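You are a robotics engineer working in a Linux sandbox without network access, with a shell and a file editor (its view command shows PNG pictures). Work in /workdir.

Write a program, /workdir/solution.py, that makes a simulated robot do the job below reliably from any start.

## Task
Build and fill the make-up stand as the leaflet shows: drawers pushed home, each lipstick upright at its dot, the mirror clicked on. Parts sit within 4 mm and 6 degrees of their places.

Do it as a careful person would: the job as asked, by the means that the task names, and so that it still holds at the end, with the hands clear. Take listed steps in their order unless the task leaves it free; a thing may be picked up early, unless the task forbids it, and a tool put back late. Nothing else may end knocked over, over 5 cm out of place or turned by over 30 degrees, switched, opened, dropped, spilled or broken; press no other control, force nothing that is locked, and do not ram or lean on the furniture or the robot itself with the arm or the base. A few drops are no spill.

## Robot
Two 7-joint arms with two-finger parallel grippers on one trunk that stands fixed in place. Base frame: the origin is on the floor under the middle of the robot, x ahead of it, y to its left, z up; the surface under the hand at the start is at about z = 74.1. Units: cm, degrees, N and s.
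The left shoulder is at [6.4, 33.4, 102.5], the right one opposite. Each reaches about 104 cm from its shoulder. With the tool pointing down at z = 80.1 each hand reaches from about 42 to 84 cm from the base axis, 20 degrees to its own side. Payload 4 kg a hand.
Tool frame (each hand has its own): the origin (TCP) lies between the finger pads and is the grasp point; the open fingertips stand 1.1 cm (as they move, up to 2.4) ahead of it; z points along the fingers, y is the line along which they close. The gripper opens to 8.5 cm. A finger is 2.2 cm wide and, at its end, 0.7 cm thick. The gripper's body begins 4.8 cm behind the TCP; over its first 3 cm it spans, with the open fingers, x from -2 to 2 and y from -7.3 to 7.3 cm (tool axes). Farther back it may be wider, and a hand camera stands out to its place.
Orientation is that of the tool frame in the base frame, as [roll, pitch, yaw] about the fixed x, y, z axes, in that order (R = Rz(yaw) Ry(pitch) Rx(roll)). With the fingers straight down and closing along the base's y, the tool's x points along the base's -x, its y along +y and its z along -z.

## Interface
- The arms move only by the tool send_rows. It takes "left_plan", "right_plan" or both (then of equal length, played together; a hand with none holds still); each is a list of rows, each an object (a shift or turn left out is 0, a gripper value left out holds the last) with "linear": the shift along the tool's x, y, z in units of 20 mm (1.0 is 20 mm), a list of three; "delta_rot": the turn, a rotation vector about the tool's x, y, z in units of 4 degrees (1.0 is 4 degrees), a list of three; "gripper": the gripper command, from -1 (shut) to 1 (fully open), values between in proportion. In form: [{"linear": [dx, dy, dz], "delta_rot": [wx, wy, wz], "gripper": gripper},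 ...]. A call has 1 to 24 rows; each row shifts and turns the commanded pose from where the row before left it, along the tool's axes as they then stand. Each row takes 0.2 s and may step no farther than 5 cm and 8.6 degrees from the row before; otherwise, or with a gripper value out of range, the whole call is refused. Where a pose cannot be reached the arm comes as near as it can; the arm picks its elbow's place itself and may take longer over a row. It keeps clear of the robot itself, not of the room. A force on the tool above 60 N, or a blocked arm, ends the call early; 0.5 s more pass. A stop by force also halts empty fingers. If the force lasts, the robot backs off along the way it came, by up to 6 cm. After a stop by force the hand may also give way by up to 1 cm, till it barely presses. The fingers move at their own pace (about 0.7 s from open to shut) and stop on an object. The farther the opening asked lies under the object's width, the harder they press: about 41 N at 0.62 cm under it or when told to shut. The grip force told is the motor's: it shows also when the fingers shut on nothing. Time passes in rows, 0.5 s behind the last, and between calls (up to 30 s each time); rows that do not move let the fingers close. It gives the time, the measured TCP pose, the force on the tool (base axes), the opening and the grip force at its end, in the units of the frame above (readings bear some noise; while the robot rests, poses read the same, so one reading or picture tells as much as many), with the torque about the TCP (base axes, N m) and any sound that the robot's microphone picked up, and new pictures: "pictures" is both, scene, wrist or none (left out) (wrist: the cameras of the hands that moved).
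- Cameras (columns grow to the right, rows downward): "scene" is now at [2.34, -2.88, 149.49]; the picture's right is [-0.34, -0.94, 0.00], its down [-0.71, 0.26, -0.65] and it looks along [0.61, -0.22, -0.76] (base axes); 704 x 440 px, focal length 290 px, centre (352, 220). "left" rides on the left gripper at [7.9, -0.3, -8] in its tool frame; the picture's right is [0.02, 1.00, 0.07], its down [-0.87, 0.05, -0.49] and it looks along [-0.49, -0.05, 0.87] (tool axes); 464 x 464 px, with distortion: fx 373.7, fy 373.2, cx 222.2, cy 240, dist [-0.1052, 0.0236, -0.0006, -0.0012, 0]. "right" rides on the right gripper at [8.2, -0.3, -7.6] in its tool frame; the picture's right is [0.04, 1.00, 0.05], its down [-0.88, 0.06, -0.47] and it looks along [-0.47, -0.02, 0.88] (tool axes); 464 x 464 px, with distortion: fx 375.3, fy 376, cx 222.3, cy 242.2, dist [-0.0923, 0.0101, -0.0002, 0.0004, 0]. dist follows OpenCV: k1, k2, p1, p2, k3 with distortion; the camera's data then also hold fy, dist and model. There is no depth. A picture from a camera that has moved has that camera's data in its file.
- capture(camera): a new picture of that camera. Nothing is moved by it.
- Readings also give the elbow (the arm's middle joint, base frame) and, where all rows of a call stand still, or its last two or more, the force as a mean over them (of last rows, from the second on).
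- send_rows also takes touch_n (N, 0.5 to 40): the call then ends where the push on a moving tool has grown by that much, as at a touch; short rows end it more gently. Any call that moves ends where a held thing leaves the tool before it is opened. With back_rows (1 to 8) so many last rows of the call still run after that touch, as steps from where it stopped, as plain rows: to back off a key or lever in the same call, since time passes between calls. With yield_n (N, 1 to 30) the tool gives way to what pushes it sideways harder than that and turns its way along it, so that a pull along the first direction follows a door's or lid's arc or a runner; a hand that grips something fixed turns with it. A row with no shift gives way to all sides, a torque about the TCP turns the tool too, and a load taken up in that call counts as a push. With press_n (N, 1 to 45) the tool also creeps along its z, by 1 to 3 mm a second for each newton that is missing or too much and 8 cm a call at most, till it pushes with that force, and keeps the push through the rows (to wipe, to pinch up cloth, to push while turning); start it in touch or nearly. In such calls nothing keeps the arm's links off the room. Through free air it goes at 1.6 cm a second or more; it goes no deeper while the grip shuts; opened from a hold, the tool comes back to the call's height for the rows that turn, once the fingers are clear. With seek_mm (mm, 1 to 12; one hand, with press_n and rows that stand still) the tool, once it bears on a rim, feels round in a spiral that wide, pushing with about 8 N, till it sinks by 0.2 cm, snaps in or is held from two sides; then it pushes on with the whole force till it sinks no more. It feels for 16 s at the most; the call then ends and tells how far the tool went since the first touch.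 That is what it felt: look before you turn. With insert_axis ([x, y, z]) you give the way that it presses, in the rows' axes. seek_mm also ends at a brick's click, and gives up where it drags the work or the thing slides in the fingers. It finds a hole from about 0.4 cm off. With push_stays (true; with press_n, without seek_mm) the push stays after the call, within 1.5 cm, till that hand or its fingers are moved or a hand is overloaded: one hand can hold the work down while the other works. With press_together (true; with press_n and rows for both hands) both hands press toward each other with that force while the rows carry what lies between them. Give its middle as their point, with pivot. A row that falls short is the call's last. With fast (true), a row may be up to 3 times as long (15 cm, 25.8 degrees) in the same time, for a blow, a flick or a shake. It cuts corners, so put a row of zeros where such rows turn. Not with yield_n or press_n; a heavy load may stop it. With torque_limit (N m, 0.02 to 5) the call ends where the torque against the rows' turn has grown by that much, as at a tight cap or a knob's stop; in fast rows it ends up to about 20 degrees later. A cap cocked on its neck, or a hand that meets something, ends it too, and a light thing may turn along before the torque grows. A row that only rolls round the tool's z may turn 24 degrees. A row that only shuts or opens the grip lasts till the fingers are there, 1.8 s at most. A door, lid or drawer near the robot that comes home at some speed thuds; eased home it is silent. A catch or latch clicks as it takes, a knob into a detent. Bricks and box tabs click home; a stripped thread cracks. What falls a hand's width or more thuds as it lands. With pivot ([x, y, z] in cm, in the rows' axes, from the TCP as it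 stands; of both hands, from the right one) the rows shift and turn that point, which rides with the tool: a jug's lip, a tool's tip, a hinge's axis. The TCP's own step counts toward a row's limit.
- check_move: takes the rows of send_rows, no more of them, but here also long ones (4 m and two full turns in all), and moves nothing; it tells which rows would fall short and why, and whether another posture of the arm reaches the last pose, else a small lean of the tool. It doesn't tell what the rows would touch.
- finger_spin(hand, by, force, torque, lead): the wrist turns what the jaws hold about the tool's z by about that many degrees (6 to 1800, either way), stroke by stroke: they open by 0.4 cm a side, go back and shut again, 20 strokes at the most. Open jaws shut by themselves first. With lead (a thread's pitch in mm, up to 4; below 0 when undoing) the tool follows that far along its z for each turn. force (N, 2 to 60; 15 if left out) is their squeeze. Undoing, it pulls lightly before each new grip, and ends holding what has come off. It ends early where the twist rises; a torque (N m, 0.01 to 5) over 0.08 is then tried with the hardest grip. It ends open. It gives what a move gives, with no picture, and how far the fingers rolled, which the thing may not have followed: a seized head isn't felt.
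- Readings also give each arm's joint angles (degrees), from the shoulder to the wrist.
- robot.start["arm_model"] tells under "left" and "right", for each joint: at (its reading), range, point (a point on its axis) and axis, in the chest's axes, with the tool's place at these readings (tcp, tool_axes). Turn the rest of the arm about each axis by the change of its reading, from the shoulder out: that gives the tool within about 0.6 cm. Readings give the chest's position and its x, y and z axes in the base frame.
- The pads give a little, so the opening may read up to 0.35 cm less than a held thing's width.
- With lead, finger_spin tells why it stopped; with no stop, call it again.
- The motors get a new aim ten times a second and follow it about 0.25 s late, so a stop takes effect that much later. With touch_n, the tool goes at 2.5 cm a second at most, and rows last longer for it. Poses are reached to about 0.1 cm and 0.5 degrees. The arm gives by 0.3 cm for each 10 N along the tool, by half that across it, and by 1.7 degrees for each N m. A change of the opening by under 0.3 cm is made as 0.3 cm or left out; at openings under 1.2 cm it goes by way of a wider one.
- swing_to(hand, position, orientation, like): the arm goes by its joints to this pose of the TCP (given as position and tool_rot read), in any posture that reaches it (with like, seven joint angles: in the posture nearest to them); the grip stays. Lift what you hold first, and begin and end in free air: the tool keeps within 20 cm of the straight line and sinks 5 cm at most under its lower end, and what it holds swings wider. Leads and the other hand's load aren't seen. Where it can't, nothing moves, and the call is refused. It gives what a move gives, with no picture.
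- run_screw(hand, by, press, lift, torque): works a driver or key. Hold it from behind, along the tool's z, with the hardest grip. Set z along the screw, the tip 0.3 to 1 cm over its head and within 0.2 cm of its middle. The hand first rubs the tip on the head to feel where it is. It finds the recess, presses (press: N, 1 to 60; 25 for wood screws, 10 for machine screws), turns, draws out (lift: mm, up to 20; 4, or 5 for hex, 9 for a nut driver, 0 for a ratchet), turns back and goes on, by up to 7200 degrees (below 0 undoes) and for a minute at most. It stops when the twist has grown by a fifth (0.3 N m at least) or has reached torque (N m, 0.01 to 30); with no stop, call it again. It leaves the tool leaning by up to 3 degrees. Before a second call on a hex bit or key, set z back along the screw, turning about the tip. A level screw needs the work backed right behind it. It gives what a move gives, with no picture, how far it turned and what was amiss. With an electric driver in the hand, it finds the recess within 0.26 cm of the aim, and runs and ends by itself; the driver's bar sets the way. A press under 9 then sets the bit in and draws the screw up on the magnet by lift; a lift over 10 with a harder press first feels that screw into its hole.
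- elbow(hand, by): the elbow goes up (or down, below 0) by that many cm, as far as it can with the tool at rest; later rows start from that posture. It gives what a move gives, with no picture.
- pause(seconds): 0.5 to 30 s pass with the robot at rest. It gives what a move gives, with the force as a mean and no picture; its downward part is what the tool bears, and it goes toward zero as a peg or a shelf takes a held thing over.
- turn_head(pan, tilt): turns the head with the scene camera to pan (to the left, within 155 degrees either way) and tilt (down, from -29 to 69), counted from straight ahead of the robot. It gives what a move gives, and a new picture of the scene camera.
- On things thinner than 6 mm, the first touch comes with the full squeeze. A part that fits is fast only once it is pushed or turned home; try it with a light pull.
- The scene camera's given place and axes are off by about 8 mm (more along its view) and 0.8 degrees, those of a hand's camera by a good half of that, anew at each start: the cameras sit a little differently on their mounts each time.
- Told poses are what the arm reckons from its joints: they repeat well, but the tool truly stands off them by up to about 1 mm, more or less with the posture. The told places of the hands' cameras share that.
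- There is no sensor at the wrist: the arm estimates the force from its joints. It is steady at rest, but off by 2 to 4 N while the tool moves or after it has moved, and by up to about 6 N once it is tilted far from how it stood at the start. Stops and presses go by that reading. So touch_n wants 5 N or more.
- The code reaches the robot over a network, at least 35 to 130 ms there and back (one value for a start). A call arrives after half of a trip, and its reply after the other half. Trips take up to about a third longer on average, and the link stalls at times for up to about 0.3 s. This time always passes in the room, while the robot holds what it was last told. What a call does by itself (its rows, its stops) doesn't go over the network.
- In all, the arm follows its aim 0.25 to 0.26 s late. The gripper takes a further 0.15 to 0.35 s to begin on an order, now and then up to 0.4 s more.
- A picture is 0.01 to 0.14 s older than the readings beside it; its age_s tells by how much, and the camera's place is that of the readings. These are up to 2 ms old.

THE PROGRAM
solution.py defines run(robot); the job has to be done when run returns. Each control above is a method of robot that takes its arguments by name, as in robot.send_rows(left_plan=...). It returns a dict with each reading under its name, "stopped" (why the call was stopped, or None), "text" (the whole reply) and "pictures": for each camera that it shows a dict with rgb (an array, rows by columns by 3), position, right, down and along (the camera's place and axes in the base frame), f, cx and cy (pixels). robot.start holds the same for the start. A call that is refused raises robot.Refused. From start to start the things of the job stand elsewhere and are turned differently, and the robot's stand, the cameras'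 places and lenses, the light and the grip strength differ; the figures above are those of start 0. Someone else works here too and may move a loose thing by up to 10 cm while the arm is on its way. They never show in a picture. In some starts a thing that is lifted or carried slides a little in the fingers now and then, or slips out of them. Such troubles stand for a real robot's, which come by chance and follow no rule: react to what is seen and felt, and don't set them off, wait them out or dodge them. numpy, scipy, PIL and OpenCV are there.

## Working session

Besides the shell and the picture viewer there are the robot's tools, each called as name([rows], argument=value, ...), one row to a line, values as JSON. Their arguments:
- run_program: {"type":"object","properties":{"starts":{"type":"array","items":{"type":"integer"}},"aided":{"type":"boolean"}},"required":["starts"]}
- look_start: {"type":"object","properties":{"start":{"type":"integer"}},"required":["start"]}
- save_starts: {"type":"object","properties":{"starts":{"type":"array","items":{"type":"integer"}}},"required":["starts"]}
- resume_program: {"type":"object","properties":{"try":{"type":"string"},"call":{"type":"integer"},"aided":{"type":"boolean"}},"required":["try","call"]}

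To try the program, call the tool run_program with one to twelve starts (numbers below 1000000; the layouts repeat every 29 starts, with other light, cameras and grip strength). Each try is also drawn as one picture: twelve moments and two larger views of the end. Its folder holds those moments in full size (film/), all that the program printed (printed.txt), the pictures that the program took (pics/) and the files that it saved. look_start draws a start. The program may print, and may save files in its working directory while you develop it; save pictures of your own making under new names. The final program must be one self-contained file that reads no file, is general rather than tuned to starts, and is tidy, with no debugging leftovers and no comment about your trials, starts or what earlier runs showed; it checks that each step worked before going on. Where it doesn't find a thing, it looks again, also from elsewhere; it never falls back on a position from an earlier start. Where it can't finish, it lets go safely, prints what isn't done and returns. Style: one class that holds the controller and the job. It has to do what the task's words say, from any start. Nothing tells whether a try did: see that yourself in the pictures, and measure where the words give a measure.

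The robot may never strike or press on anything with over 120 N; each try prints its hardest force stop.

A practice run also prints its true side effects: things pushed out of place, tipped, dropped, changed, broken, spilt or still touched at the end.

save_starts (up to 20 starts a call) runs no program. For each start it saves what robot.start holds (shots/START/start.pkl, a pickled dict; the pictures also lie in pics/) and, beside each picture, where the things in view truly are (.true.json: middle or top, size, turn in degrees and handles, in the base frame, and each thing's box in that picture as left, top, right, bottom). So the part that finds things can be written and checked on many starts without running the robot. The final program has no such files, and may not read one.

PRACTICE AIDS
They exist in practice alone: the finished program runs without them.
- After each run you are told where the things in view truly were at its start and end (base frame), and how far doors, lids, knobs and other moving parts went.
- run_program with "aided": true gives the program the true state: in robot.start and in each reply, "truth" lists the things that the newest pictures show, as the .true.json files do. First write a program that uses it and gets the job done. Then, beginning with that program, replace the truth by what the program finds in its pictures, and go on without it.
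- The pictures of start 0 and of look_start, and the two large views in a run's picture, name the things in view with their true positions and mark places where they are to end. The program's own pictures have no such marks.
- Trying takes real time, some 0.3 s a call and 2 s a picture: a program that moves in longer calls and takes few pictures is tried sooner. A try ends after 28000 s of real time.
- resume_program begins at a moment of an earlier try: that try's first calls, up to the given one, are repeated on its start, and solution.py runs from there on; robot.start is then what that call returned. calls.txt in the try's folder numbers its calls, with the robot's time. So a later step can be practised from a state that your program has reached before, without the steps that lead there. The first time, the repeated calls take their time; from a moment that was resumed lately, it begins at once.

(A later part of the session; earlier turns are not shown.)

```bash
cd /workdir && cat src/j_put.py src/k_room.py
```

```text
    # ------------------------------------------------------------ taking and putting

    def approach(self, part, hold):
        """Brings a hand before a part and takes a close look; tells whether the part lies about as the hold supposes."""
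        def poise():
            self.set_opening(hand, hold.opening)
            self.travel(hand, goal @ shift(z=-STAND_OFF), [goal, shift(z=8) @ goal])
            return [self.picture(hand)]

        hand, before = hold.hand, part.pose
        goal, upward = self.where(part) @ hold.turned @ hold.grip.frame, abs(self.where(part)[2, :3])
        spread = np.r_[.25, .25, .25, 2, 2, 2] if part.hand else np.r_[.2 - .16 * upward, .3 + 2 * upward]
        views = poise()
        if part.name == 'post' and not part.hand and upward[2] > .9:  # from afar, it doesn't show how it is turned
            self.best_guess(views, part, [before @ turn(Z, wrapped(angle, 90)) for angle in range(0, 90, 9)], spread)
        elif part.shape.radius > 6 and not part.sunk and not excluding([part], self.loose()):  # shifted lengthwise, it looks alike
            guesses = [before] + [before @ pose(axis * way) for axis in np.eye(3)[upward < .1] for way in np.arange(-10.5, 11)]
            self.best_guess(views, part, guesses, spread)
            if apart(before, part.pose)[0] > .8:
                from_aside = self.look_round(apply(before, part.shape.centre), 25 + part.shape.radius, 3)
                views = poise() + from_aside
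                self.best_guess(views, part, guesses, spread)
        if self.measure(views, [part], [spread])[0] < SURE - .1 * (self.kinds[part.name].symmetry > 2):
            part.pose = before
            raise RuntimeError(f'the {part.name} is not where it was')
        distance, angle = apart(before, part.pose)
        return distance < .8 and angle < 8

    def grasp(self, part, hold):
        """Closes a hand on the part that it has approached."""
        hand, frame = hold.hand, hold.grip.frame
        part.pose = part.pose @ hold.turned
        goal = self.where(part) @ frame
        lead = self.steer(hand, goal @ shift(z=-4.2), 2 * Z, (hold.opening - hold.grip.width) / 7)
        if self.move(hand, goal @ lead, touch_n=9) and apart(self.tool(hand), goal)[0] > .5:
            self.move(hand, goal @ shift(z=-STAND_OFF))
            raise RuntimeError(f'the fingers met something on their way to the {part.name}')
        self.set_opening(hand, 0)
        if abs(self.opening(hand) + .1 - hold.grip.width) > .35 or self.opening(hand) < .06:
            self.let_go(hand, hold.opening)
            raise RuntimeError(f'the fingers did not close on the {part.name}')
        sliding = difference(frame, inverse(self.where(part)) @ self.tool(hand)) * [1, 0, 1, 0, 1, 0]
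        part.pose, part.hand, part.grip = inverse(nudged(frame, sliding)), hand, hold.grip

    def lift(self, part):
        """Lifts a grasped part; in a hole it is twisted to and fro on its way up, so that its holder doesn't come along."""
        start, foot = self.aims[part.hand], pose(self.where(part)[:3, 3])
        twists = [foot @ shift(z=rise) @ turn(Z, 4 * np.sin(21 * rise)) @ inverse(foot) @ start
                  for rise in np.arange(0, 1.15 * part.sunk + .01, .05)]
        self.play({part.hand: twists + straight([twists[-1], shift(z=part.sunk + 3) @ start], .8)})
        part.sunk = 0.
        log_drop(self, part)  #D
        self.check_held(part)

    def fetch(self, plan):
        """Gets a part into the hand that is to put it down."""
        part, hand = plan.part, plan.take.hand
        if not part.hand:
            self.grasp(part, plan.take)
            self.lift(part)
        if part.hand != plan.put.hand:
            self.travel(hand, plan.meeting.offered @ inverse(part.pose))
            self.measure(self.both_views(hand, part), [part], [self.in_hand_spread(part)])
            self.approach(part, plan.meeting)
            self.grasp(part, plan.meeting)
            self.let_go(hand, plan.take.grip.width + 1.2)
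            self.park(hand)
            self.check_held(part)

    def check_held(self, part):
        if self.opening(part.hand) < .06:
            raise RuntimeError(f'the {part.name} has slipped out of the fingers')

    def let_go(self, hand, opening):
        self.set_opening(hand, opening)
        for part in self.held(hand):
            part.pose, part.hand = self.where(part), None
        self.move(hand, self.aims[hand] @ shift(z=-STAND_OFF), step=1.2)

    def steer(self, hand, goal, tip, tolerance=.05):
        """Moves to a pose and takes out the arm's lag until a point on the tool is in place; returns the aim's lead."""
        lead = pose()
        for _ in range(4):
            self.move(hand, goal @ lead, step=.7)
            miss = difference(self.tool(hand), goal)
            if norm((apply(goal, tip) - apply(self.tool(hand), tip)) * [1, 1, .5]) < tolerance and norm(miss[3:]) < 7 * tolerance:
                break
            lead = nudged(lead, .7 * miss)
        return lead

    def lower(self, part, end, depth, force=14):
        """Lowers a held part into a seat of that depth; returns how far it stops short."""
        hand, goal = part.hand, end @ inverse(part.pose)
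        lead = self.steer(hand, shift(z=depth + .3) @ goal, part.pose[:3, 3])
        self.move(hand, shift(z=-.06) @ goal @ lead, step=.22, touch_n=force)
        return self.where(part)[2, 3] - end[2, 3]

    def in_hand_spread(self, part, doubt=1):
        """How far a part may have slid and turned between the pads."""
        closing = part.grip.closing
        return np.r_[.06 + .35 * doubt * (1 - closing), .6 + 3 * doubt * closing]

    def sight(self, part, doubt):
        """Measures a held part against the stand, and the mirror also against its post; tells whether it was made out."""
        self.check_held(part)
        items, spreads, before = [part], [self.in_hand_spread(part, doubt)], part.pose
        if part.name == 'mirror':
            items, spreads = items + [part.place.host.part], spreads + [[.08, .08, .05, 1, 1, 1.5]]
        seen = self.measure_at_stand(self.both_views(part.hand, part, (99, 99, 3.5)), items, spreads, doubt)[0] > SURE
        part.pose = part.pose if seen else before
        return seen

    def insert(self, part, put):
        """Lowers a held part into its seat in the stand."""
        hand, depth = part.hand, self.kinds[part.name].depth * self.scale
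        goal = seat_of(part.place) @ put.turned @ inverse(part.pose)
        hover = pose((depth + 1.8) * Z + .9 * (part.name == 'back panel') * self.base.pose[:3, 1])
        self.travel(hand, hover @ goal, [goal, goal @ shift(z=-STAND_OFF)])
        for doubt in (1, 2, 3, 2):
            if self.sight(part, doubt):
                end = seat_of(part.place) @ put.turned
                if self.lower(part, end, depth) > .3:
                    self.play({hand: [self.aims[hand]] * 2}, press_n=12, seek_mm=4, insert_axis=(-goal[2, :3]).tolist())
                self.check_held(part)
                short = self.where(part)[2, 3] - end[2, 3]
                log('short', part.name, short)  #D
                if short < .3 and (depth > TAB * self.scale or not self.sight(part, 1) or self.seated(part)):
                    return
                self.move(hand, shift(z=depth + 1.8 - short) @ self.aims[hand], step=.8)
                self.aims[hand] = self.tool(hand)
        raise RuntimeError(f'the {part.name} does not go in')

    def clicked(self):
        return 'snap' in self.heard or 'click' in self.heard

    def click_on(self, mirror):
        """Presses the held mirror straight down on its pin, harder and harder, until it is heard to click."""
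        hand, start, pressed = mirror.hand, self.tool(mirror.hand), np.zeros(3)
        while not self.clicked() and self.state[hand + '_wrist_force'][2] < 45 and pressed[2] > -7:
            step = (start - self.tool(hand))[:3, 3] * [1, 1, 0] - .35 * Z
            self.move(hand, pose(step) @ self.aims[hand], step=.2)
            pressed += step
        log('press', difference(seat_of(mirror.place), self.where(mirror)), self.state[hand + '_wrist_force'], self.heard)  #D
        sunk = start[2, 3] - self.tool(hand)[2, 3]
        self.move(hand, pose((3 * (not self.clicked()) - sunk) * Z - pressed) @ self.aims[hand], step=.4)
        if not self.clicked():
            raise RuntimeError('the mirror does not click')

    def slide_in(self, drawer, put):
        """Rests the rear of a held drawer on the base and leads it into its bay, one corner after the other, and on as far
        as the hand has room."""
        hand, last, rear = drawer.hand, RELEASES[put.place], shift(y=drawer.shape.high[1])

        def tool_at(out, aside=0., yaw=0., rise=0.):
            slant = rear @ turn(Z, yaw) @ turn(X, -.8) @ inverse(rear)
            return seat_of(drawer.place) @ shift(aside, -out * self.scale, rise) @ slant @ inverse(drawer.pose)

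        self.travel(hand, tool_at(DRAWN_OUT, rise=.6), [tool_at(last)])
        for doubt, side in ((1, 1), (2, -1), (3, 1), (2, -1)):
            if not self.sight(drawer, doubt):
                continue
            self.move(hand, tool_at(ON_LEDGE, rise=.5), step=.5, touch_n=7)
            lead = self.steer(hand, tool_at(ON_LEDGE), (drawer.pose @ rear)[:3, 3], .1)
            entry = (AT_MOUTH + .8, -.3, 5), (AT_MOUTH, -.3, 5), (AT_MOUTH, .3, 5), (AT_MOUTH - .5, .3, 0), (AT_MOUTH - 1, 0, 0)
            self.move(hand, *[tool_at(out, side * aside, side * yaw) @ lead for out, aside, yaw in entry], step=.25, touch_n=15)
            with contextlib.suppress(RuntimeError):
                if self.sight(drawer, 3) and self.misplacement(drawer)[1] > (.4 - AT_MOUTH) * self.scale:
                    self.move(hand, tool_at(last) @ lead, step=.5, touch_n=10)
                    log('slid', difference(seat_of(drawer.place), self.where(drawer)))  #D
                    if self.misplacement(drawer)[1] > -RELEASES[-1] - .7:
                        return
            log('CAUGHT', difference(seat_of(drawer.place), self.where(drawer)))  #D
            self.move(hand, tool_at(ON_LEDGE) @ lead, tool_at(DRAWN_OUT, rise=.6), step=.5, touch_n=15)
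        raise RuntimeError('the drawer does not go in')

    def plan_push(self, drawer):
        """The hand and the pose of its shut fingers, in the drawer's frame, with which to push on the knob."""
        points, options = self.obstacles([drawer]), []
        ends = np.array([seat_of(drawer.place), drawer.pose @ shift(y=-1.5), drawer.pose @ shift(0, -1.5, 4)])
        for push in self.pushes:
            free = self.clearance(hand_shape(0.), ends @ push.frame, points, 1.5)
            options += [(2 * self.strain(hand, ends @ push.frame).max() + push.cost + 2.5 / free, hand, push.frame)
                        for hand in SIDES if free > .25]
        cost, hand, frame = min(options, key=lambda option: option[0], default=(np.inf, None, None))
        if cost == np.inf:
            raise RuntimeError('no hand reaches the knob')
        return hand, frame

    def push_home(self, drawer):
        """Pushes on a drawer's knob with shut fingers until the drawer meets the back panel."""
        def poise(*later):
            self.set_opening(hand, 0)
            self.travel(hand, drawer.pose @ shift(0, -1.5, 4) @ frame, later)

        hand, frame = self.plan_push(drawer)
        poise(seat_of(drawer.place) @ frame)
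        self.look_over(drawer, hand)
        poise()
        if not self.move(hand, drawer.pose @ shift(y=-1.2) @ frame, touch_n=9):
            home = seat_of(drawer.place)
            self.move(hand, home @ shift(y=.12) @ frame, step=.35, touch_n=7)
            drawer.pose = home @ shift(y=min(difference(home, self.tool(hand) @ inverse(frame))[1], 0))
            self.move(hand, drawer.pose @ shift(y=-1.5) @ frame, step=.7)
        self.move(hand, shift(z=6) @ self.aims[hand])
        self.look_over(drawer, hand)
        if not self.seated(drawer):
            raise RuntimeError('the drawer is not home')

    def look_over(self, part, hand):
        """Measures a part that has been let go in the stand."""
        views = self.both_views(hand, part, (99, -5 if part.name == 'drawer' else 99, 99))
        if self.measure_at_stand(views, [part], [IN_STAND])[0] < SURE:
            raise RuntimeError(f'the {part.name} is not in its place')
        log('PLACED', part.name, self.misplacement(part))  #D
        for other in self.stand:
            share, amount = support(sightings(views, [other], self.things))
            if share < .3 and amount > 90:
                raise RuntimeError(f'the {other.name} has left its place')

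    def misplacement(self, part):
        """The step from where a part's middle belongs to where it is."""
        seat, middle = seat_of(part.place), pose(part.shape.centre)
        nearest = min(self.where(part) @ self.kinds[part.name].turns, key=lambda frame: apart(frame, seat)[1])
        return self.spread(part, difference(seat @ middle, nearest @ middle))

    def seated(self, part):
        step = self.misplacement(part)
        return norm(np.r_[step[:2], max(step[2], 0)]) < .36 and step[2] > -.6 and norm(step[3:]) < 5

    # ------------------------------------------------------------ making room

    def floor_plan(self):
        """Points that cover, seen from above, the holders and each loose thing."""
        clouds = [(None, self.holders)] + [(item, apply(item.pose, item.shape.skin)) for item in self.loose()]
        return [(item, np.unique(np.round(points[:, :2] / .8) * .8, axis=0)) for item, points in clouds if len(points)]

    def in_the_way(self, floor_plan, frames, area, margin):
        """The things that come within the margin of an area of the stand, with the stand at any of the frames."""
        return [item for item, points in floor_plan if frames and plan_gaps(frames, points, area * self.scale).min() < margin]

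    def reach_rating(self):
        """Returns a function that rates a pose of the stand by how hard the remaining work is to do there."""
        jobs = []  # for each, its choices: the tool's pose on the base at the end and on the way in, and each hand's cost to fetch
        for place in self.open_places():
            kind, parts, end, way_in = self.kinds[place.name], self.loose(place.name), place.on_base, shift(z=4)
            built = np.vstack([self.base.shape.skin] + [apply(other.on_base, self.kinds[other.name].shape.skin)
                                                        for other in excluding(self.places, [place]) if other.step <= place.step])
            if place.name == 'drawer':
                tools = [end @ push.frame for push in self.pushes if gap_to(hand_shape(0.), end @ push.frame, built, 1) > .4]
                jobs.append([(tool, shift(y=-6) @ tool, [0, 0]) for tool in tools])
                end, way_in = end @ shift(y=-RELEASES[-1]), shift(y=RELEASES[-1] - DRAWN_OUT)
            typical = {(tuple(grip.closing), round(grip.lean / 20), grip.flip): grip
                       for grip in sorted(kind.grips, key=lambda grip: -grip.cost - abs(grip.lean) / 100) if grip.cost < 8}
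            jobs.append([])
            for grip in typical.values():
                take = [min([hold.cost for hold in self.holds(parts[0], hand, [parts[len(jobs) % len(parts)].pose], grip)],
                            default=100) for hand in SIDES]
                jobs[-1] += [(tool, way_in @ tool, take) for tool in end @ kind.turns[::max(kind.symmetry // 8, 1)] @ grip.frame
                             if gap_to(hand_shape(round(grip.width + .5, 1)), tool, built, 1) > .15]
        ends, entries, takes = map(np.array, zip(*sum(jobs, [])))
        firsts = np.cumsum([0] + [len(job) for job in jobs[:-1]])

        def rating(frame):
            puts = np.array([self.hold_costs(hand, frame @ np.vstack([ends, entries])).reshape(2, -1).max(0) for hand in SIDES]).T
            puts += puts ** 2 / 8
            direct = np.minimum.reduceat(takes + puts, firsts)
            passed = np.minimum.reduceat(takes, firsts) + np.minimum.reduceat(puts, firsts)[:, ::-1] + 2 * HANDOVER
            return np.minimum(np.minimum(direct, passed).min(1), 300).sum() / 2

        log('jobs', [len(job) for job in jobs])  #D
        return rating

    def plan_stand(self):
        """The way along which to slide the base to where both hands reach it well and the drawers have room in front."""
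        start, floor_plan, rating = levelled(self.base.pose, self.height), self.floor_plan(), self.reach_rating()
        corners = np.array([(x, y, 0) for x in FOOTPRINT[0] for y in FOOTPRINT[1]]) * self.scale * .95
        staying = [(item, points) for item, points in floor_plan if not item or item.name not in ('upright', 'back panel', 'deck')]
        tall = np.vstack([points for item, points in staying if item and item.shape.high[2] > 7.5])
        options = []
        for x, y, angle in itertools.product(range(-30, 13, 3), range(-21, 22, 3), range(-165, 166, 15)):
            count, end = int(np.ceil(np.hypot(x, y) / 2 + abs(angle) / 8)), shift(x, y) @ start @ turn(Z, angle)
            if count and not self.margins[cells_of(apply(end, corners))].all():
                continue
            in_front = self.in_the_way(staying, [end], FORECOURT, 1.3)
            if not all(map(self.movable, in_front)):
                continue
            way = [shift(x * t, y * t) @ start @ turn(Z, angle * t) for t in np.linspace(0, 1, count + 1)]
            blockers = self.in_the_way(floor_plan, way[1:], FOOTPRINT, 1.3)
            handles = (way @ self.stand[-1].place.seat)[1:, :2, 3]
            if all(map(self.movable, blockers)) and (norm(handles[:, None] - tall, axis=2) > 7.5).all():
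                crowding = max(7 - plan_gaps([end], tall, FORECOURT * self.scale).min(), 0) ** 2
                clearing = 12 * len(set(map(id, in_front + blockers))) + 15 * sum(item.name == 'drawer' for item in blockers)
                options.append((clearing + 20 * (count > 0) + .7 * count + crowding, way))
        best = np.inf, [start]
        for effort, way in sorted(options, key=lambda option: option[0])[:1200]:
            if effort + 30 < best[0]:
                best = min(best, (effort + rating(way[-1]), way), key=lambda option: option[0])
        log('stand', len(options), 'stay', rating(start), 'best', best[0], rating(best[1][-1]), start, best[1][-1])  #D
        return best[1]

    def movable(self, item):
        return bool(item) and item.name.endswith(('lipstick', 'drawer')) and not item.stays

    def free_spots(self, item, stance, angles):
        """Poses of a thing on the free table, out of the stand's way and off its forecourt, and their costs."""
        others = KDTree(np.vstack([points for other, points in self.floor_plan() if other is not item]))
        outline, way = np.unique(np.round(apply(stance, item.shape.skin) * [1, 1, 0]), axis=0), self.way or [self.base.pose]
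        here, options = levelled(self.where(item), self.height), []
        for x, y, angle in itertools.product(range(40, 96, 2), range(-60, 61, 2), angles):
            spot = pose((x, y, self.height), here[:3, :3]) @ turn(Z, angle)
            points = apply(spot, outline)[:, :2]
            inland = self.margins[cells_of(points)].min()
            if inland > 1.5 and others.query((x, y))[0] > 2.5:
                gap = min(others.query(points)[0].min(), plan_gaps(way, points, FOOTPRINT * self.scale).min(),
                          plan_gaps(way[-1:], points, FORECOURT * self.scale).min() + 3 * bool(item.hand))
                stretch = min(norm((spot[:3, 3] - shoulder(hand))[:2]) for hand in SIDES if item.hand != OTHER[hand])
                if gap > 1.8:
                    options.append((spot @ stance, 30 / min(gap, 6) + .15 * apart(here, spot)[0] + .02 * abs(angle)
                                    + .6 * max(10 - inland, 0) + .5 * max(abs(stretch - 52) - 12, 0)))
        if not options:
            raise RuntimeError(f'there is no room for the {item.name}')
        return zip(*sorted(options, key=lambda option: option[1])[:150:1 + min(len(options) // 50, 2)])

    def plan_aside(self, item):
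        """A plan to stand a thing on a free spot; if there is none, the thing stays for good."""
        item.stays = True
        spots, costs = self.free_spots(item, pose(), (0, -45, 45, 90) if item.name == 'drawer' else (0,))
        plan = self.plan_carry(item, spots, lambda hold: costs[hold.place])
        if not plan:
            raise RuntimeError(f'no hand can put the {item.name} aside')
        log('ASIDE', item.name, plan.put.pose)  #D
        item.place, item.stays = None, False
        return plan

    def set_down(self, item, put):
        hand = item.hand
        self.travel(hand, shift(z=3) @ put.pose @ inverse(item.pose))
        self.check_held(item)
        self.measure(self.both_views(hand, item), [item], [self.in_hand_spread(item)])
        self.lower(item, shift(z=-.6) @ put.pose, .9, 6)
        if not self.state['stopped']:
            raise RuntimeError(f'there is no table under the {item.name}')
        self.let_go(hand, put.opening)
        item.pose, item.sunk = put.pose, 0.

    def plan_drag(self):
        """The hold on an upright by which the base can be slid farthest along its way, or None."""
        points, best = self.obstacles(self.stand), None
        frames = np.array(self.way) @ inverse(self.base.pose)
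        for upright, hand, grip in itertools.product(self.stand[1:], SIDES, self.kinds['upright'].grips):
            for hold in self.holds(upright, hand, [upright.pose], grip) if grip.point[2] == DEEP_GRIP and abs(grip.lean) < 45 else ():
                tools = frames @ hold.pose @ grip.frame
                costs, rolls = self.hold_costs(hand, tools), np.unwrap(posture(hand, tools)[:, 6], period=360)
                free = [self.clearance(hand_shape(3.), [tool], points, 1) > .5 for tool in tools]
                hold.count = np.argmin(np.r_[(costs < 14) & (abs(rolls) < 180) & free, False])
                hold.cost += 10 * (len(frames) - hold.count) + costs[:hold.count].max(initial=0)
                if hold.count > 1 and (not best or hold.cost < best.cost):
                    best, hold.opening, hold.part = hold, 3., upright
        return best

    def drag(self, hold):
        """Slides the base by an upright that sits in it, as far along its way as one grip goes.
        If the upright comes out of its slot, it stays in the hand to be put in again."""
        log('DRAG', hold.hand, hold.grip.lean, hold.count, len(self.way))  #D
        part, hand, way = hold.part, hold.hand, self.way
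        self.approach(part, hold)
        self.grasp(part, hold)
        self.take_out(part)
        self.plan, self.way = Record(part=part, take=hold, put=hold, failures=0), None
        tools, start = list(np.array(way[:hold.count]) @ inverse(self.base.pose) @ self.aims[hand]), self.tool(hand)
        if self.arm_gap(hand, tools) < 5:
            self.park(OTHER[hand])
        self.play({hand: [nudged(first, difference(first, second) * t) for first, second in zip(tools, tools[1:])
                          for t in (.25, .5, .75, 1)]}, touch_n=20)
        self.shift_stand(levelled(self.tool(hand) @ inverse(start) @ self.base.pose, self.height) @ inverse(self.base.pose))
        self.measure_at_stand(self.both_views(hand, self.base), [part], [self.in_hand_spread(part)], 3)
        if self.seated(part):
            self.let_go(hand, hold.opening)
            self.put_in(part)
        else:
            self.move(hand, shift(z=3) @ self.aims[hand], step=.8)
        if apart(self.base.pose, way[hold.count - 1])[0] < 1.5:
            self.way = way[hold.count - 1:]
```

```bash
cd /workdir && cat src/m_job.py
```

```text
    # ------------------------------------------------------------ the job

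    def loose(self, name=None):
        return [item for item in excluding(self.things, self.stand) if name in (None, item.name) and not item.hand]

    def lay_out_places(self):
        """The places of all parts, each with its step in the leaflet and its pose on the part that carries it."""
        def add(step, name, host, *seat):
            seat = pose(np.array(seat) * self.scale)
            self.places.append(Record(step=step, name=name, host=host, seat=seat, on_base=host.on_base @ seat, part=None))
            return self.places[-1]

        base = Record(part=self.base, on_base=pose())
        for x in SLOTS:
            add(2, 'upright', base, x, SLOT_Y, BASE_TOP - TAB)
        add(3, 'back panel', base, 0, GROOVE_Y, BASE_TOP - TAB)
        deck = add(4, 'deck', base, 0, SLOT_Y, BASE_TOP + STOREY)
        for x in BAYS:
            add(5, 'drawer', base, x, DRAWER_Y, BASE_TOP)
        for shade, x in zip(SHADES, HOLES):
            add(6, shade + ' lipstick', deck, x, HOLE_Y, HOLE_FLOOR)
        for name, xs in CUPS.items():
            for x in xs:
                add(7, name, deck, x, CUP_Y, DECK_TOP)
        add(9, 'mirror', add(8, 'post', deck, 0, CUP_Y, DECK_TOP), 0, 0, POST_TOP)

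    def open_places(self):
        return [place for place in self.places if not place.part]

    def plan_delivery(self, places):
        """The cheapest plan to fill one of the places, or None."""
        best = None
        for planner, place in itertools.product((self.plan_carry, self.plan_handover), places):
            for part in self.loose(place.name):
                ends, extra = [seat_of(place)], lambda hold: 0.
                if place.name == 'drawer':
                    ends, entry = [ends[0] @ shift(y=-out * self.scale) for out in RELEASES], ends[0] @ shift(0, -DRAWN_OUT * self.scale, .15)
                    points = self.obstacles(self.stand + [part])
                    if self.clearance(part.shape, [entry @ shift(0, y, z) for y, z in ((0, 0), (3, 0), (0, 4))], points, 1) < .6:
                        continue

                    def extra(hold):
                        cost = 2 * hold.place + self.strain(hold.hand, (entry @ hold.grip.frame)[None])[0]
                        return cost + self.fit_hand(part, entry, hold.grip, points)[0] if cost < np.inf else cost

                limit = best.cost if best else np.inf
                plan = planner(part, ends, extra, limit) if planner == self.plan_carry or limit > HANDOVER + 8 else None
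                if plan:
                    best, part.place = plan, place
        return best

    def plan_step(self):
        """A plan to fill one of the places that come next in the leaflet, or else to make room for that."""
        step = min(place.step for place in self.open_places())
        places = [place for place in self.open_places() if place.step == step]
        plan = self.plan_delivery(places)
        if plan:
            log_plan(plan, plan.part, 'CHOSEN')  #D
            return plan
        floor_plan = [(item, points) for item, points in self.floor_plan() if self.movable(item)]
        wanted = KDTree(np.vstack([points for item, points in self.floor_plan() if item and item.name == places[0].name]))
        blockers = self.in_the_way(floor_plan, [self.base.pose] * (places[0].name == 'drawer'), FORECOURT, 1.)
        blockers = blockers or [item for item, points in floor_plan if 0 < wanted.query(points)[0].min() < 4]
        if not blockers:
            raise RuntimeError(f'no hand can bring the {places[0].name} to its place')
        return self.plan_aside(min(blockers, key=lambda item: item.shape.radius))

    def read_dots(self):
        """Gives each hole in the holder to the lipstick whose colour its dot has."""
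        deck, places = self.landmark(), [place for place in self.places if place.name.endswith('lipstick')]
        dots = np.array([(x, DOT_Y, HOLDER_TOP) for x in HOLES]) * self.scale
        middles, spreads = np.array([COLOURS[shade] for shade in SHADES]).transpose(1, 0, 2)
        views = self.look_round(apply(deck.pose, dots.mean(0)), 30, 2)
        self.measure_at_stand(views, [], [])
        misfit = np.zeros((len(dots), len(SHADES)))
        for view in views:
            points = apply(deck.pose, dots)
            found = sample(tones(view), project(view, camera_of(view), points))
            misfit += visible(view, points, self.things)[:, None] * norm((found[:, None] - middles) / spreads, axis=2)
        if not misfit.all():
            raise RuntimeError('the dots are not all in sight')
        for place, shade in zip(places, linear_sum_assignment(misfit)[1]):
            place.name = SHADES[shade] + ' lipstick'
        log('DOTS', [place.name[:4] for place in places], np.diag(misfit), (misfit + 99 * np.eye(6)).min(1))  #D
        self.dots_read = True

    def carry_out(self, plan):
        part, hand = plan.part, plan.put.hand
        self.fetch(plan)
        if not part.place:
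            return self.set_down(part, plan.put)
        self.heard = ''
        (self.slide_in if part.name == 'drawer' else self.insert)(part, plan.put)
        if part.name == 'mirror':
            self.click_on(part)
        self.let_go(hand, plan.put.opening)
        if part.name != 'drawer':
            self.look_over(part, hand)
            if not self.seated(part):
                raise RuntimeError(f'the {part.name} does not sit right')
        return self.put_in(part)

    def put_in(self, part):
        self.stand.append(part)
        part.place.part = part

    def open_drawers(self):
        return [part for part in self.stand if part.name == 'drawer' and not self.seated(part)]

    def advance(self):
        """Does the next piece of the work."""
        if not any(map(self.held, SIDES)):
            self.plan = None
            if self.open_drawers():
                return self.push_home(self.open_drawers()[0])
            if self.landmark() is not self.base and not self.dots_read:
                return self.read_dots()
            self.way = (self.way or self.plan_stand()) if self.stand[-1].name == 'upright' else None
            rest = (self.way or [])[1:]
            blockers = list(filter(self.movable, self.in_the_way(self.floor_plan(), rest, FOOTPRINT, 1.3)))
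            hold = rest and not blockers and self.plan_drag()
            if hold:
                return self.drag(hold)
            self.plan = self.plan_aside(blockers[0]) if blockers else self.plan_step()
            if not self.approach(self.plan.part, self.plan.take):
                return None
        elif self.plan.part.place and self.plan.part.name != 'drawer':
            part, put = self.plan.part, self.plan.put
            self.plan.put = self.best_hold(part, self.holds(part, put.hand, [seat_of(part.place)], put.grip), self.obstacles()) or put
        return self.carry_out(self.plan)

    # ------------------------------------------------------------ mishaps

    def still_there(self, item, views):
        """Whether a thing is about where it was, if need be by a closer look; brings its pose up to date."""
        before, upward = item.pose, abs(item.pose[2, :3])
        spread = self.spread(item, np.r_[.25 - .15 * upward, 1 + upward])
        result = fit(item, views, spread, self.things)
        log('still', item.name, result.support, result.amount, difference(before, item.pose))  #D
        if result.support > SURE + .1 and result.amount > 15:
            return True
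        item.pose = before
        views = self.look_round(apply(before, item.shape.centre), 22 + item.shape.radius, 2)
        if self.measure(views, [item], [spread])[0] > SURE:
            return True
        item.pose = before
        return support(sightings(views, [item], self.things))[1] < 15

    def take_out(self, item):
        """Notes that a thing has no place in the stand."""
        self.stand = excluding(self.stand, [item])
        for place in self.places:
            place.part = None if place.part is item else place.part

    def lose(self, item):
        item.pose, item.hand = self.where(item), None
        self.take_out(item)
        self.things = excluding(self.things, [item])
        self.lost.append(item)

    def inspect_stand(self, views):
        """Checks that the stand is where it was, and that each part on top or in front sits in its place."""
        landmark = self.landmark()
        before, parts = landmark.pose, list(itertools.takewhile(lambda part: part is not landmark, self.stand[::-1]))
        close = self.look_round(before[:3, 3] + 3 * Z, 36, 4)
        views += close
        after = landmark.pose if self.still_there(landmark, close) else None
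        if after is None:
            known, self.things = self.things, excluding(self.things, self.stand)
            try:
                after = self.find(landmark.name, views, before[:3, 3], [(shift(z=before[2, 3] - self.height), 0.)], .28).pose
            finally:
                self.things = known
        landmark.pose = before
        self.shift_stand(after @ inverse(before))
        self.measure_at_stand(close, [], [])
        covered = any(deck.pose[2, 3] > self.height + STOREY for deck in self.loose('deck'))
        for part in () if covered else parts:
            if not self.still_there(part, close):
                self.lose(part)
            elif not self.seated(part) and part.name not in ('drawer', 'mirror'):
                log('UNSEATED', part.name, self.misplacement(part))  #D
                self.take_out(part)

    def find_again(self, item, views):
        """Finds a thing that has gone from where it was, be it standing, leaning, lying or fallen into its seat."""
        kind, near = self.kinds[item.name], np.r_[apply(item.pose, item.shape.centre)[:2], self.height + 2]
        close = self.look_round(near, 32, 3)
        views += close
        if self.awaited(item) and apart(item.pose, seat_of(item.place))[0] < 13:
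            outs = range(13 if item.name == 'drawer' else 1)
            self.best_guess(close, item, [seat_of(item.place) @ shift(y=-out) for out in outs], 2 * IN_STAND)
            if self.measure(close, [item], [IN_STAND])[0] > SURE + .05:
                return self.things.append(item)
        stances = [(kind.stance, kind.sunk)] + [(resting(kind.shape, fall), 0.) for fall in kind.falls]
        stances += [(shift(z=BASE_TOP) @ stance, 0.) for stance, _ in stances if abs(stance[2, 2]) < .1]
        found = self.find(item.name, views, near, stances, height_doubt=.4, tilt_doubt=6)
        found.pose[2, 3] += max(self.height - apply(found.pose, kind.shape.corners)[..., 2].min(), 0)
        log('REFOUND', found.name, found.pose)  #D
        log_fit(self, 'refound', views[-3:], [found])  #D

    def awaited(self, item):
        """Whether the place that a thing was last meant for is ready and free."""
        return item.place and item.place.host.part and not item.place.part

    def take_stock(self):
        """Looks at the whole table again after a mishap, and finds what has fallen or has been moved."""
        for hand in SIDES:
            for item in self.held(hand) if self.opening(hand) < .06 else ():
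                self.lose(item)
        self.park_both()
        views = self.sweep()
        self.inspect_stand(views)
        for item in self.loose():
            if item.name != 'leaflet' and not self.still_there(item, views):
                self.lose(item)
        while self.lost:
            self.find_again(self.lost[0], views)
            self.lost.pop(0)
        for item in filter(self.awaited, self.loose()):
            in_bay = item.name == 'drawer' and (abs(self.misplacement(item)) < [1, 12.5, 1, 12, 5, 8]).all()
            if in_bay or self.seated(item) and (item.name != 'mirror' or self.clicked()):
                self.put_in(item)
        if self.way and len(self.way) > 1:
            self.way = None
        for item in self.held('left') + self.held('right'):
            if self.plan.failures > 2 or item.place and item.place.step > self.open_places()[0].step:
                self.lay_down(item)

    def lay_down(self, item):
        """Puts a held thing on a free spot of the table, standing or else lying."""
        for fall in [pose()] + [fall for fall in self.kinds[item.name].falls if abs(fall[2, 2]) < .1]:
            spots, costs = self.free_spots(item, resting(item.shape, fall), range(-180, 180, 30))
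            put = self.best_hold(item, self.holds(item, item.hand, spots, item.grip), self.obstacles(),
                                 extra=lambda hold: costs[hold.place])
            if put:
                return self.set_down(item, put)
        raise RuntimeError(f'the {item.name} cannot be put down')

    def withdraw(self, hand):
        """Lets go of what a hand holds, at worst where it first bears on something, and takes the arm out of the way."""
        for item in self.held(hand):
            with contextlib.suppress(*self.troubles):
                self.lay_down(item)
        with contextlib.suppress(*self.troubles):
            if self.held(hand):
                self.move(hand, shift(z=self.height + 3 - self.aims[hand][2, 3]) @ self.aims[hand], step=.5, touch_n=7)
                self.let_go(hand, self.opening(hand) + 2)
            self.park(hand)

    def work(self):
        """Goes on with the job from wherever it stands."""
        if not self.stand:
            self.survey()
            self.size_grips()
            self.stand = [self.base]
            self.lay_out_places()
        for _ in range(3 * len(self.places)):
            if self.open_places() or self.open_drawers():
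                log_point(self, len(self.stand))  #D
                self.advance()
        log_point(self, 'end')  #D
        self.plan = None
        self.inspect_stand([])
        log('FINAL', *[w for part in self.stand[1:] for w in (part.name[:4], round(norm(self.misplacement(part)[:3]), 2), round(norm(self.misplacement(part)[3:])))])  #D
        if self.open_places() or self.open_drawers():
            raise RuntimeError('a part is not in its place')

    def run(self):
        checked, mishaps = False, []  # for each mishap, how many parts were in place
        while not checked and mishaps.count(len(self.stand)) < ATTEMPTS and len(mishaps) < 5 * ATTEMPTS:
            try:
                if mishaps and self.stand:
                    self.take_stock()
                self.work()
                checked = True
            except self.troubles as trouble:
                print(f'Mishap: {trouble}.')
                log('MISHAP', trouble, '>'.join(f.name for f in traceback.extract_tb(trouble.__traceback__)[1:])); log_point(self, 'mishap')  #D
                mishaps.append(len(self.stand))
                if self.plan:
                    self.plan.take.grip.cost += 4
                    self.plan.failures += 1
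        for hand in sorted(SIDES, key=lambda side: -len(self.held(side))):
            self.withdraw(hand)
        undone = [item.name for item in self.open_drawers() + self.open_places()] if self.stand else ['the whole stand']
        undone = undone[:1] + [f'{len(undone) - 1} more'] * (len(undone) > 1)  #D
        print('The stand is built and filled.' if checked else f'Not done: {", ".join(undone) or "the last check"}.')
```

```bash
cd /workdir && cat src/g_see.py
```

```text
    # ------------------------------------------------------------ looking

    def picture(self, hand):
        shot, mount = self.robot.capture(camera=hand)['pictures'][hand], self.mounts[hand]
        tools = {hand: told_camera(shot) @ inverse(mount.told), OTHER[hand]: self.tool(OTHER[hand])}
        return make_view(hand, shot, mount, tools, [thing('hand', hand_shape(self.opening(side)), pose(), side) for side in tools])

    def viewpoint(self, hand, points, distance, dislike, headroom):
        """The best tool pose from which to see the points, and its cost; dislike rates the lines of sight."""
        target, camera = points.mean(0), self.mounts[hand].told @ self.mounts[hand].pose
        obstacles, other = self.obstacles(), OTHER[hand]
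        blockers = [(item.shape, self.where(item), -.1) for item in self.things]
        blockers.append((hand_shape(round(self.opening(other), 1)), self.tool(other), .3))
        tools = np.vstack([pose(target) @ GAZES @ shift(z=-distance - more) @ turn(X, -7) @ inverse(camera) for more in (0, 7, 16)])
        towards = apply(inverse(self.aims[hand] @ camera @ turn(X, 7)), target)
        if angle_between(towards, Z) < 14 and norm(towards) > distance - 5:
            tools = np.vstack([tools, self.aims[hand][None]])
        eyes = (tools @ camera)[:, :3, 3]
        costs = self.strain(hand, tools, 10) + dislike(unit(target - eyes)) + .5 * abs(norm(target - eyes, axis=1) - distance)
        costs += 5 * np.maximum(self.height + headroom - tools[:, 2, 3], 0)
        costs += 4 * (norm(tools[:, :3, 3] - self.aims[hand][:3, 3], axis=1) > .1)
        best = np.inf, None
        for index in np.argsort(costs):
            if costs[index] >= best[0]:
                break
            if self.arm_gap(hand, [tools[index]]) > 6:
                cost = costs[index] + 25 * (1 - unhidden(eyes[index], points, blockers).mean())
                if cost < best[0] and self.clearance(hand_shape(WIDE_OPEN), [tools[index]], obstacles, 4) > 3.9:
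                    best = cost, tools[index]
        return best

    def look_at(self, points, distance, dislike, hands=SIDES, headroom=0.):
        """A picture of the points by the free hand that sees them best, as a list of one view or none."""
        for _ in range(4):
            options = [(*self.viewpoint(hand, points, distance, dislike, headroom), hand) for hand in hands if not self.held(hand)]
            cost, tool, hand = min(options, key=lambda option: option[0])
            log('look_at', hand, cost)  #D
            if tool is None:
                break
            with contextlib.suppress(RuntimeError):
                if sum(apart(tool, self.aims[hand])) > .1:
                    self.travel(hand, tool)
                if self.opening(hand) < 8:
                    self.set_opening(hand, WIDE_OPEN)
                return [self.picture(hand)]
        return []

    def look_round(self, place, distance, count, hands=SIDES):
        """Pictures of a place from several sides, from above whatever may have come to stand there."""
        views = []

        def dislike(rays):
            return 20 * abs(rays[:, 2] + .85) + sum(30 * np.maximum(rays @ view.told[:3, 2] - .5, 0) for view in views)

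        for _ in range(count):
            views += self.look_at(np.array([place]), distance, dislike, hands, TALLEST + 2)
        return views

    def sweep(self, skew=0):
        """Pictures of the whole table from above, by both hands at once."""
        columns = [((8, 0), (-52, -4)), ((28, 10), (-34, -3)), ((44, 20), (-12, 0))]
        views = []
        for x, lean, row in ((66, 36, columns), (51, 17, columns[::-1])):
            for column in row:
                goals = {hand: shift(x, y, self.height + 38) @ turn(X, roll) @ turn(Z, -skew * SIDES[hand])
                         @ turn(Y, -lean) @ FINGERS_DOWN for hand, (y, roll) in zip(SIDES, column)}
                views += self.look_from(goals, WIDE_OPEN)
        return views

    def look_from(self, goals, opening):
        """Takes the free hands, high above the table, to their goals, and a picture with each."""
        paths, goals = {}, {hand: goal for hand, goal in goals.items() if not self.held(hand)}
        for hand, goal in goals.items():
            above = drawn_in(hand, shift(z=goal[2, 3] - self.aims[hand][2, 3]) @ self.aims[hand])
            paths[hand] = route(hand, self.joints(hand), [self.aims[hand], above], [goal])
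        self.play(paths, opening)
        return [self.picture(hand) for hand in goals]

    # ------------------------------------------------------------ finding

    def resize(self, factor):
        self.scale *= factor
        for name, kind in self.kinds.items():
            rescale(kind.shape, 1 if name == 'leaflet' else factor)

    def spread(self, item, spread):
        """The spread of a thing's pose, without the turn that a round thing doesn't show."""
        return np.array(spread, float) * [1, 1, 1, 1, 1, self.kinds[item.name].symmetry != ROUND]

    def overlaps(self, item, others):
        points = apply(item.pose, item.shape.skin - .15 * item.shape.normals)
        return any((distance_to(other.shape, apply(inverse(self.where(other)), points)) < -.1).mean() > .08 for other in others
                   if norm(self.where(other)[:3, 3] - item.pose[:3, 3]) < item.shape.radius + other.shape.radius)

    def likeliest(self, name, views, others, stances, near=None, height_doubt=.15, tilt_doubt=.5):
        """The best match in the views for a kind of thing that is none of the others, with its score."""
        kind, area = self.kinds[name], self.table
        if near is not None:
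            area = area * (norm(GRID_ORIGIN + CELL * np.stack(np.indices(GRID_CELLS), -1) - near[:2], axis=2) < 18)
        layer = layer_maker(views, others, self.height, self.table)

        def offers(stance, sunk):
            period = 360 / kind.symmetry if stance[2, 2] > .99 else 360
            for score, frame in proposals(marks_of(kind.shape, stance, sunk), period, layer, area if area.any() else self.table):
                item = thing(name, kind.shape, shift(z=self.height) @ frame @ stance)
                item.sunk = sunk
                yield score, item

        best = -1., None
        ranked = heapq.merge(*itertools.starmap(offers, stances), key=lambda offer: -offer[0])
        for rank, (_, item) in enumerate(itertools.islice(ranked, 20)):
            upward = abs(item.pose[2, :3])
            shifts = (.25 + .05 * (kind.shape.high - kind.shape.low)) * (1 - upward) + height_doubt * upward
            spread = self.spread(item, np.r_[shifts, tilt_doubt * (1 - upward) + 3 * upward])
            if tilt_doubt > 2:
                fit(item, views, spread, others)
            elif kind.shape.radius < 5.5:
                adjust(sightings(views, [item], others), [(item, spread * [1, 1, 1, 1, 1, 4], item.pose)], (3, 2))
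            result = fit(item, views, spread, others, wide=kind.shape.radius >= 5.5)
            score = result.support * result.amount / (result.amount + 8) * colour_match(item, views, others)
            if score > best[0] and not self.overlaps(item, others):
                best = score, item
            if best[0] > FOUND + .1 and rank >= (6 if kind.symmetry == 1 else 1):
                break
        log('likeliest', name, best[0], rank, best[1] and best[1].pose[:3, 3])  #D
        return best

    def find(self, name, views, near=None, stances=None, enough=FOUND, **options):
        """Finds a thing that isn't known yet. Where the views don't show it, more are taken and added to them."""
        kind = self.kinds[name]
        for attempt in range(6):
            score, item = self.likeliest(name, views, self.things, stances or [(kind.stance, kind.sunk)],
                                         near if attempt < 3 else None, **options)
            if score > enough - .01 * attempt:
                self.things.append(item)
                return item
            place = near if near is not None and attempt == 0 else item and apply(item.pose, item.shape.centre)
            if attempt in (2, 4) or place is None:
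                self.park_both()
                views += self.sweep(30 * (3 - attempt))
            else:
                views += self.look_round(place, 22 + kind.shape.radius, 2)
        raise LookupError(f'the {name} is nowhere to be seen')

    def calibrate_on_fingers(self, hand, views):
        """Finds how a camera sits on its hand from where it shows the fingers."""
        mount, trials = self.mounts[hand], []
        for offset in (-.7, 0, .7):
            mount.pose = shift(y=offset)
            search(finger_sightings(views), mount, [.4, .3, .5, .1, .1, .4],
                   lambda seen: -leverage(seen, camera_of(seen.view, seen.subject)))
            fingers = finger_sightings(views)
            adjust(fingers, [(mount, np.full(6, .5), pose())])
            trials.append((support(fingers)[0], mount.pose))
        mount.pose = max(trials, key=lambda trial: trial[0])[1]

    def calibrate(self, views, parts):
        """Fits the cameras' mounts, the kit's scale and the table's height to parts that stand on the table."""
        def scale_and_height(seen):
            outward = ((seen.world - seen.subject.pose[:3, 3]) * seen.gain).sum(1)
            return np.c_[.03 * outward, seen.gain[:, 2]] * (seen.subject.hand is None)

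        for tolerance in (5, 4, 3, 2, 1.5, 1, .8, .8):
            for part in parts:
                part.pose = levelled(part.pose, self.height)
            free = [(mount, np.full(6, .5), pose()) for mount in self.mounts.values()]
            free += [(view.error, .6 * ARM_ERROR, pose()) for view in views]
            free += [(part, np.array([1, 1, 0, 0, 0, 5.]), part.pose) for part in parts]
            step, _ = adjust(sightings(views, parts, self.things) + finger_sightings(views[:6]), free, (tolerance,),
                             scale_and_height, 2)
            self.resize(1 + .03 * step[-2])
            self.height += step[-1]
        log('calibrated', self.scale * 26.4, self.height, *[difference(pose(), m.pose) for m in self.mounts.values()], support(sightings(views, parts, self.things))[0], support(finger_sightings(views[:6]))[0])  #D

    def survey(self):
        """Calibrates the hand cameras and finds all parts and what stands in their way."""
        views = self.look_from({hand: shift(58, y, self.height + 38) @ turn(Y, -30) @ FINGERS_DOWN
                                for hand, y in zip(SIDES, (16, -30))}, 2.5) + self.sweep()
        for hand, mount in self.mounts.items():
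            own = [view for view in views if view.name == hand]
            self.calibrate_on_fingers(hand, own[:2])
            mount.table = table_colour(own, self.height)
        self.resize(.96 / self.scale)
        self.things = []
        self.table = table_area(views, self.height)
        large = ('base', 'deck', 'drawer', 'drawer')
        self.height = np.median([self.find(name, views, enough=.3, height_doubt=.8).pose[2, 3] for name in large])
        self.calibrate(views, self.things)
        self.things = []
        self.base, *_ = parts = [self.find(name, views) for name in large]
        self.find('leaflet', views)
        for hand, side in SIDES.items():
            self.parks[hand][1, 3] = side * max(44, side * self.base.pose[1, 3] + 42)
        for hand in SIDES:
            self.park(OTHER[hand])
            views += self.look_round(self.base.pose[:3, 3], 34, 3, [hand])
        self.calibrate(views, parts)
        rack = self.find('upright', views).pose[:3, 3] + 4 * Z
        for name in ('back panel', 'upright', 'upright'):
            self.find(name, views, rack)
        for shade in SHADES:
            self.find(shade + ' lipstick', views)
        brushes = [self.find(name, views) for name in CUPS for _ in CUPS[name]]
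        self.find('post', views, np.mean([part.pose[:3, 3] for part in brushes], axis=0) + 5 * Z)
        self.find('mirror', views)
        layer = layer_maker(views, self.things, self.height, self.table)
        dark = cv2.morphologyEx(np.uint8(np.maximum(layer('dark', .4), layer('dark', 2.6)) > .55), cv2.MORPH_OPEN, np.ones((4, 4)))
        cells = GRID_ORIGIN + 2 * CELL * np.argwhere(dark[::2, ::2])
        cells = cells[KDTree([item.pose[:2, 3] for item in self.things if self.kinds[item.name].stance[2, 3]]).query(cells)[0] < 6]
        self.holders = np.vstack([np.c_[cells, np.full(len(cells), self.height + z)] for z in (.9, 2.6)])
        points = self.obstacles()
        self.bounds = ConvexHull(np.vstack([points] + [(shoulder(hand), self.parks[hand][:3, 3]) for hand in SIDES])[:, :2]).equations
        feet = np.int32(cells_of(points[points[:, 2] < self.height + 2])).T[:, ::-1].copy()
        outside = CELL * cv2.distanceTransform(cv2.fillConvexPoly(0 * dark + 1, cv2.convexHull(feet), 0), cv2.DIST_L2, 3)
        bare = cv2.morphologyEx(np.uint8(layer('table', 0) > .42), cv2.MORPH_CLOSE, np.ones((3, 3)))
        self.margins = CELL * cv2.distanceTransform((outside < 1.5) | bare & (outside < 11), cv2.DIST_L2, 3)
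        self.table = (outside < 3) | self.table & (outside < 25)
        log_survey(self, views)  #D
```

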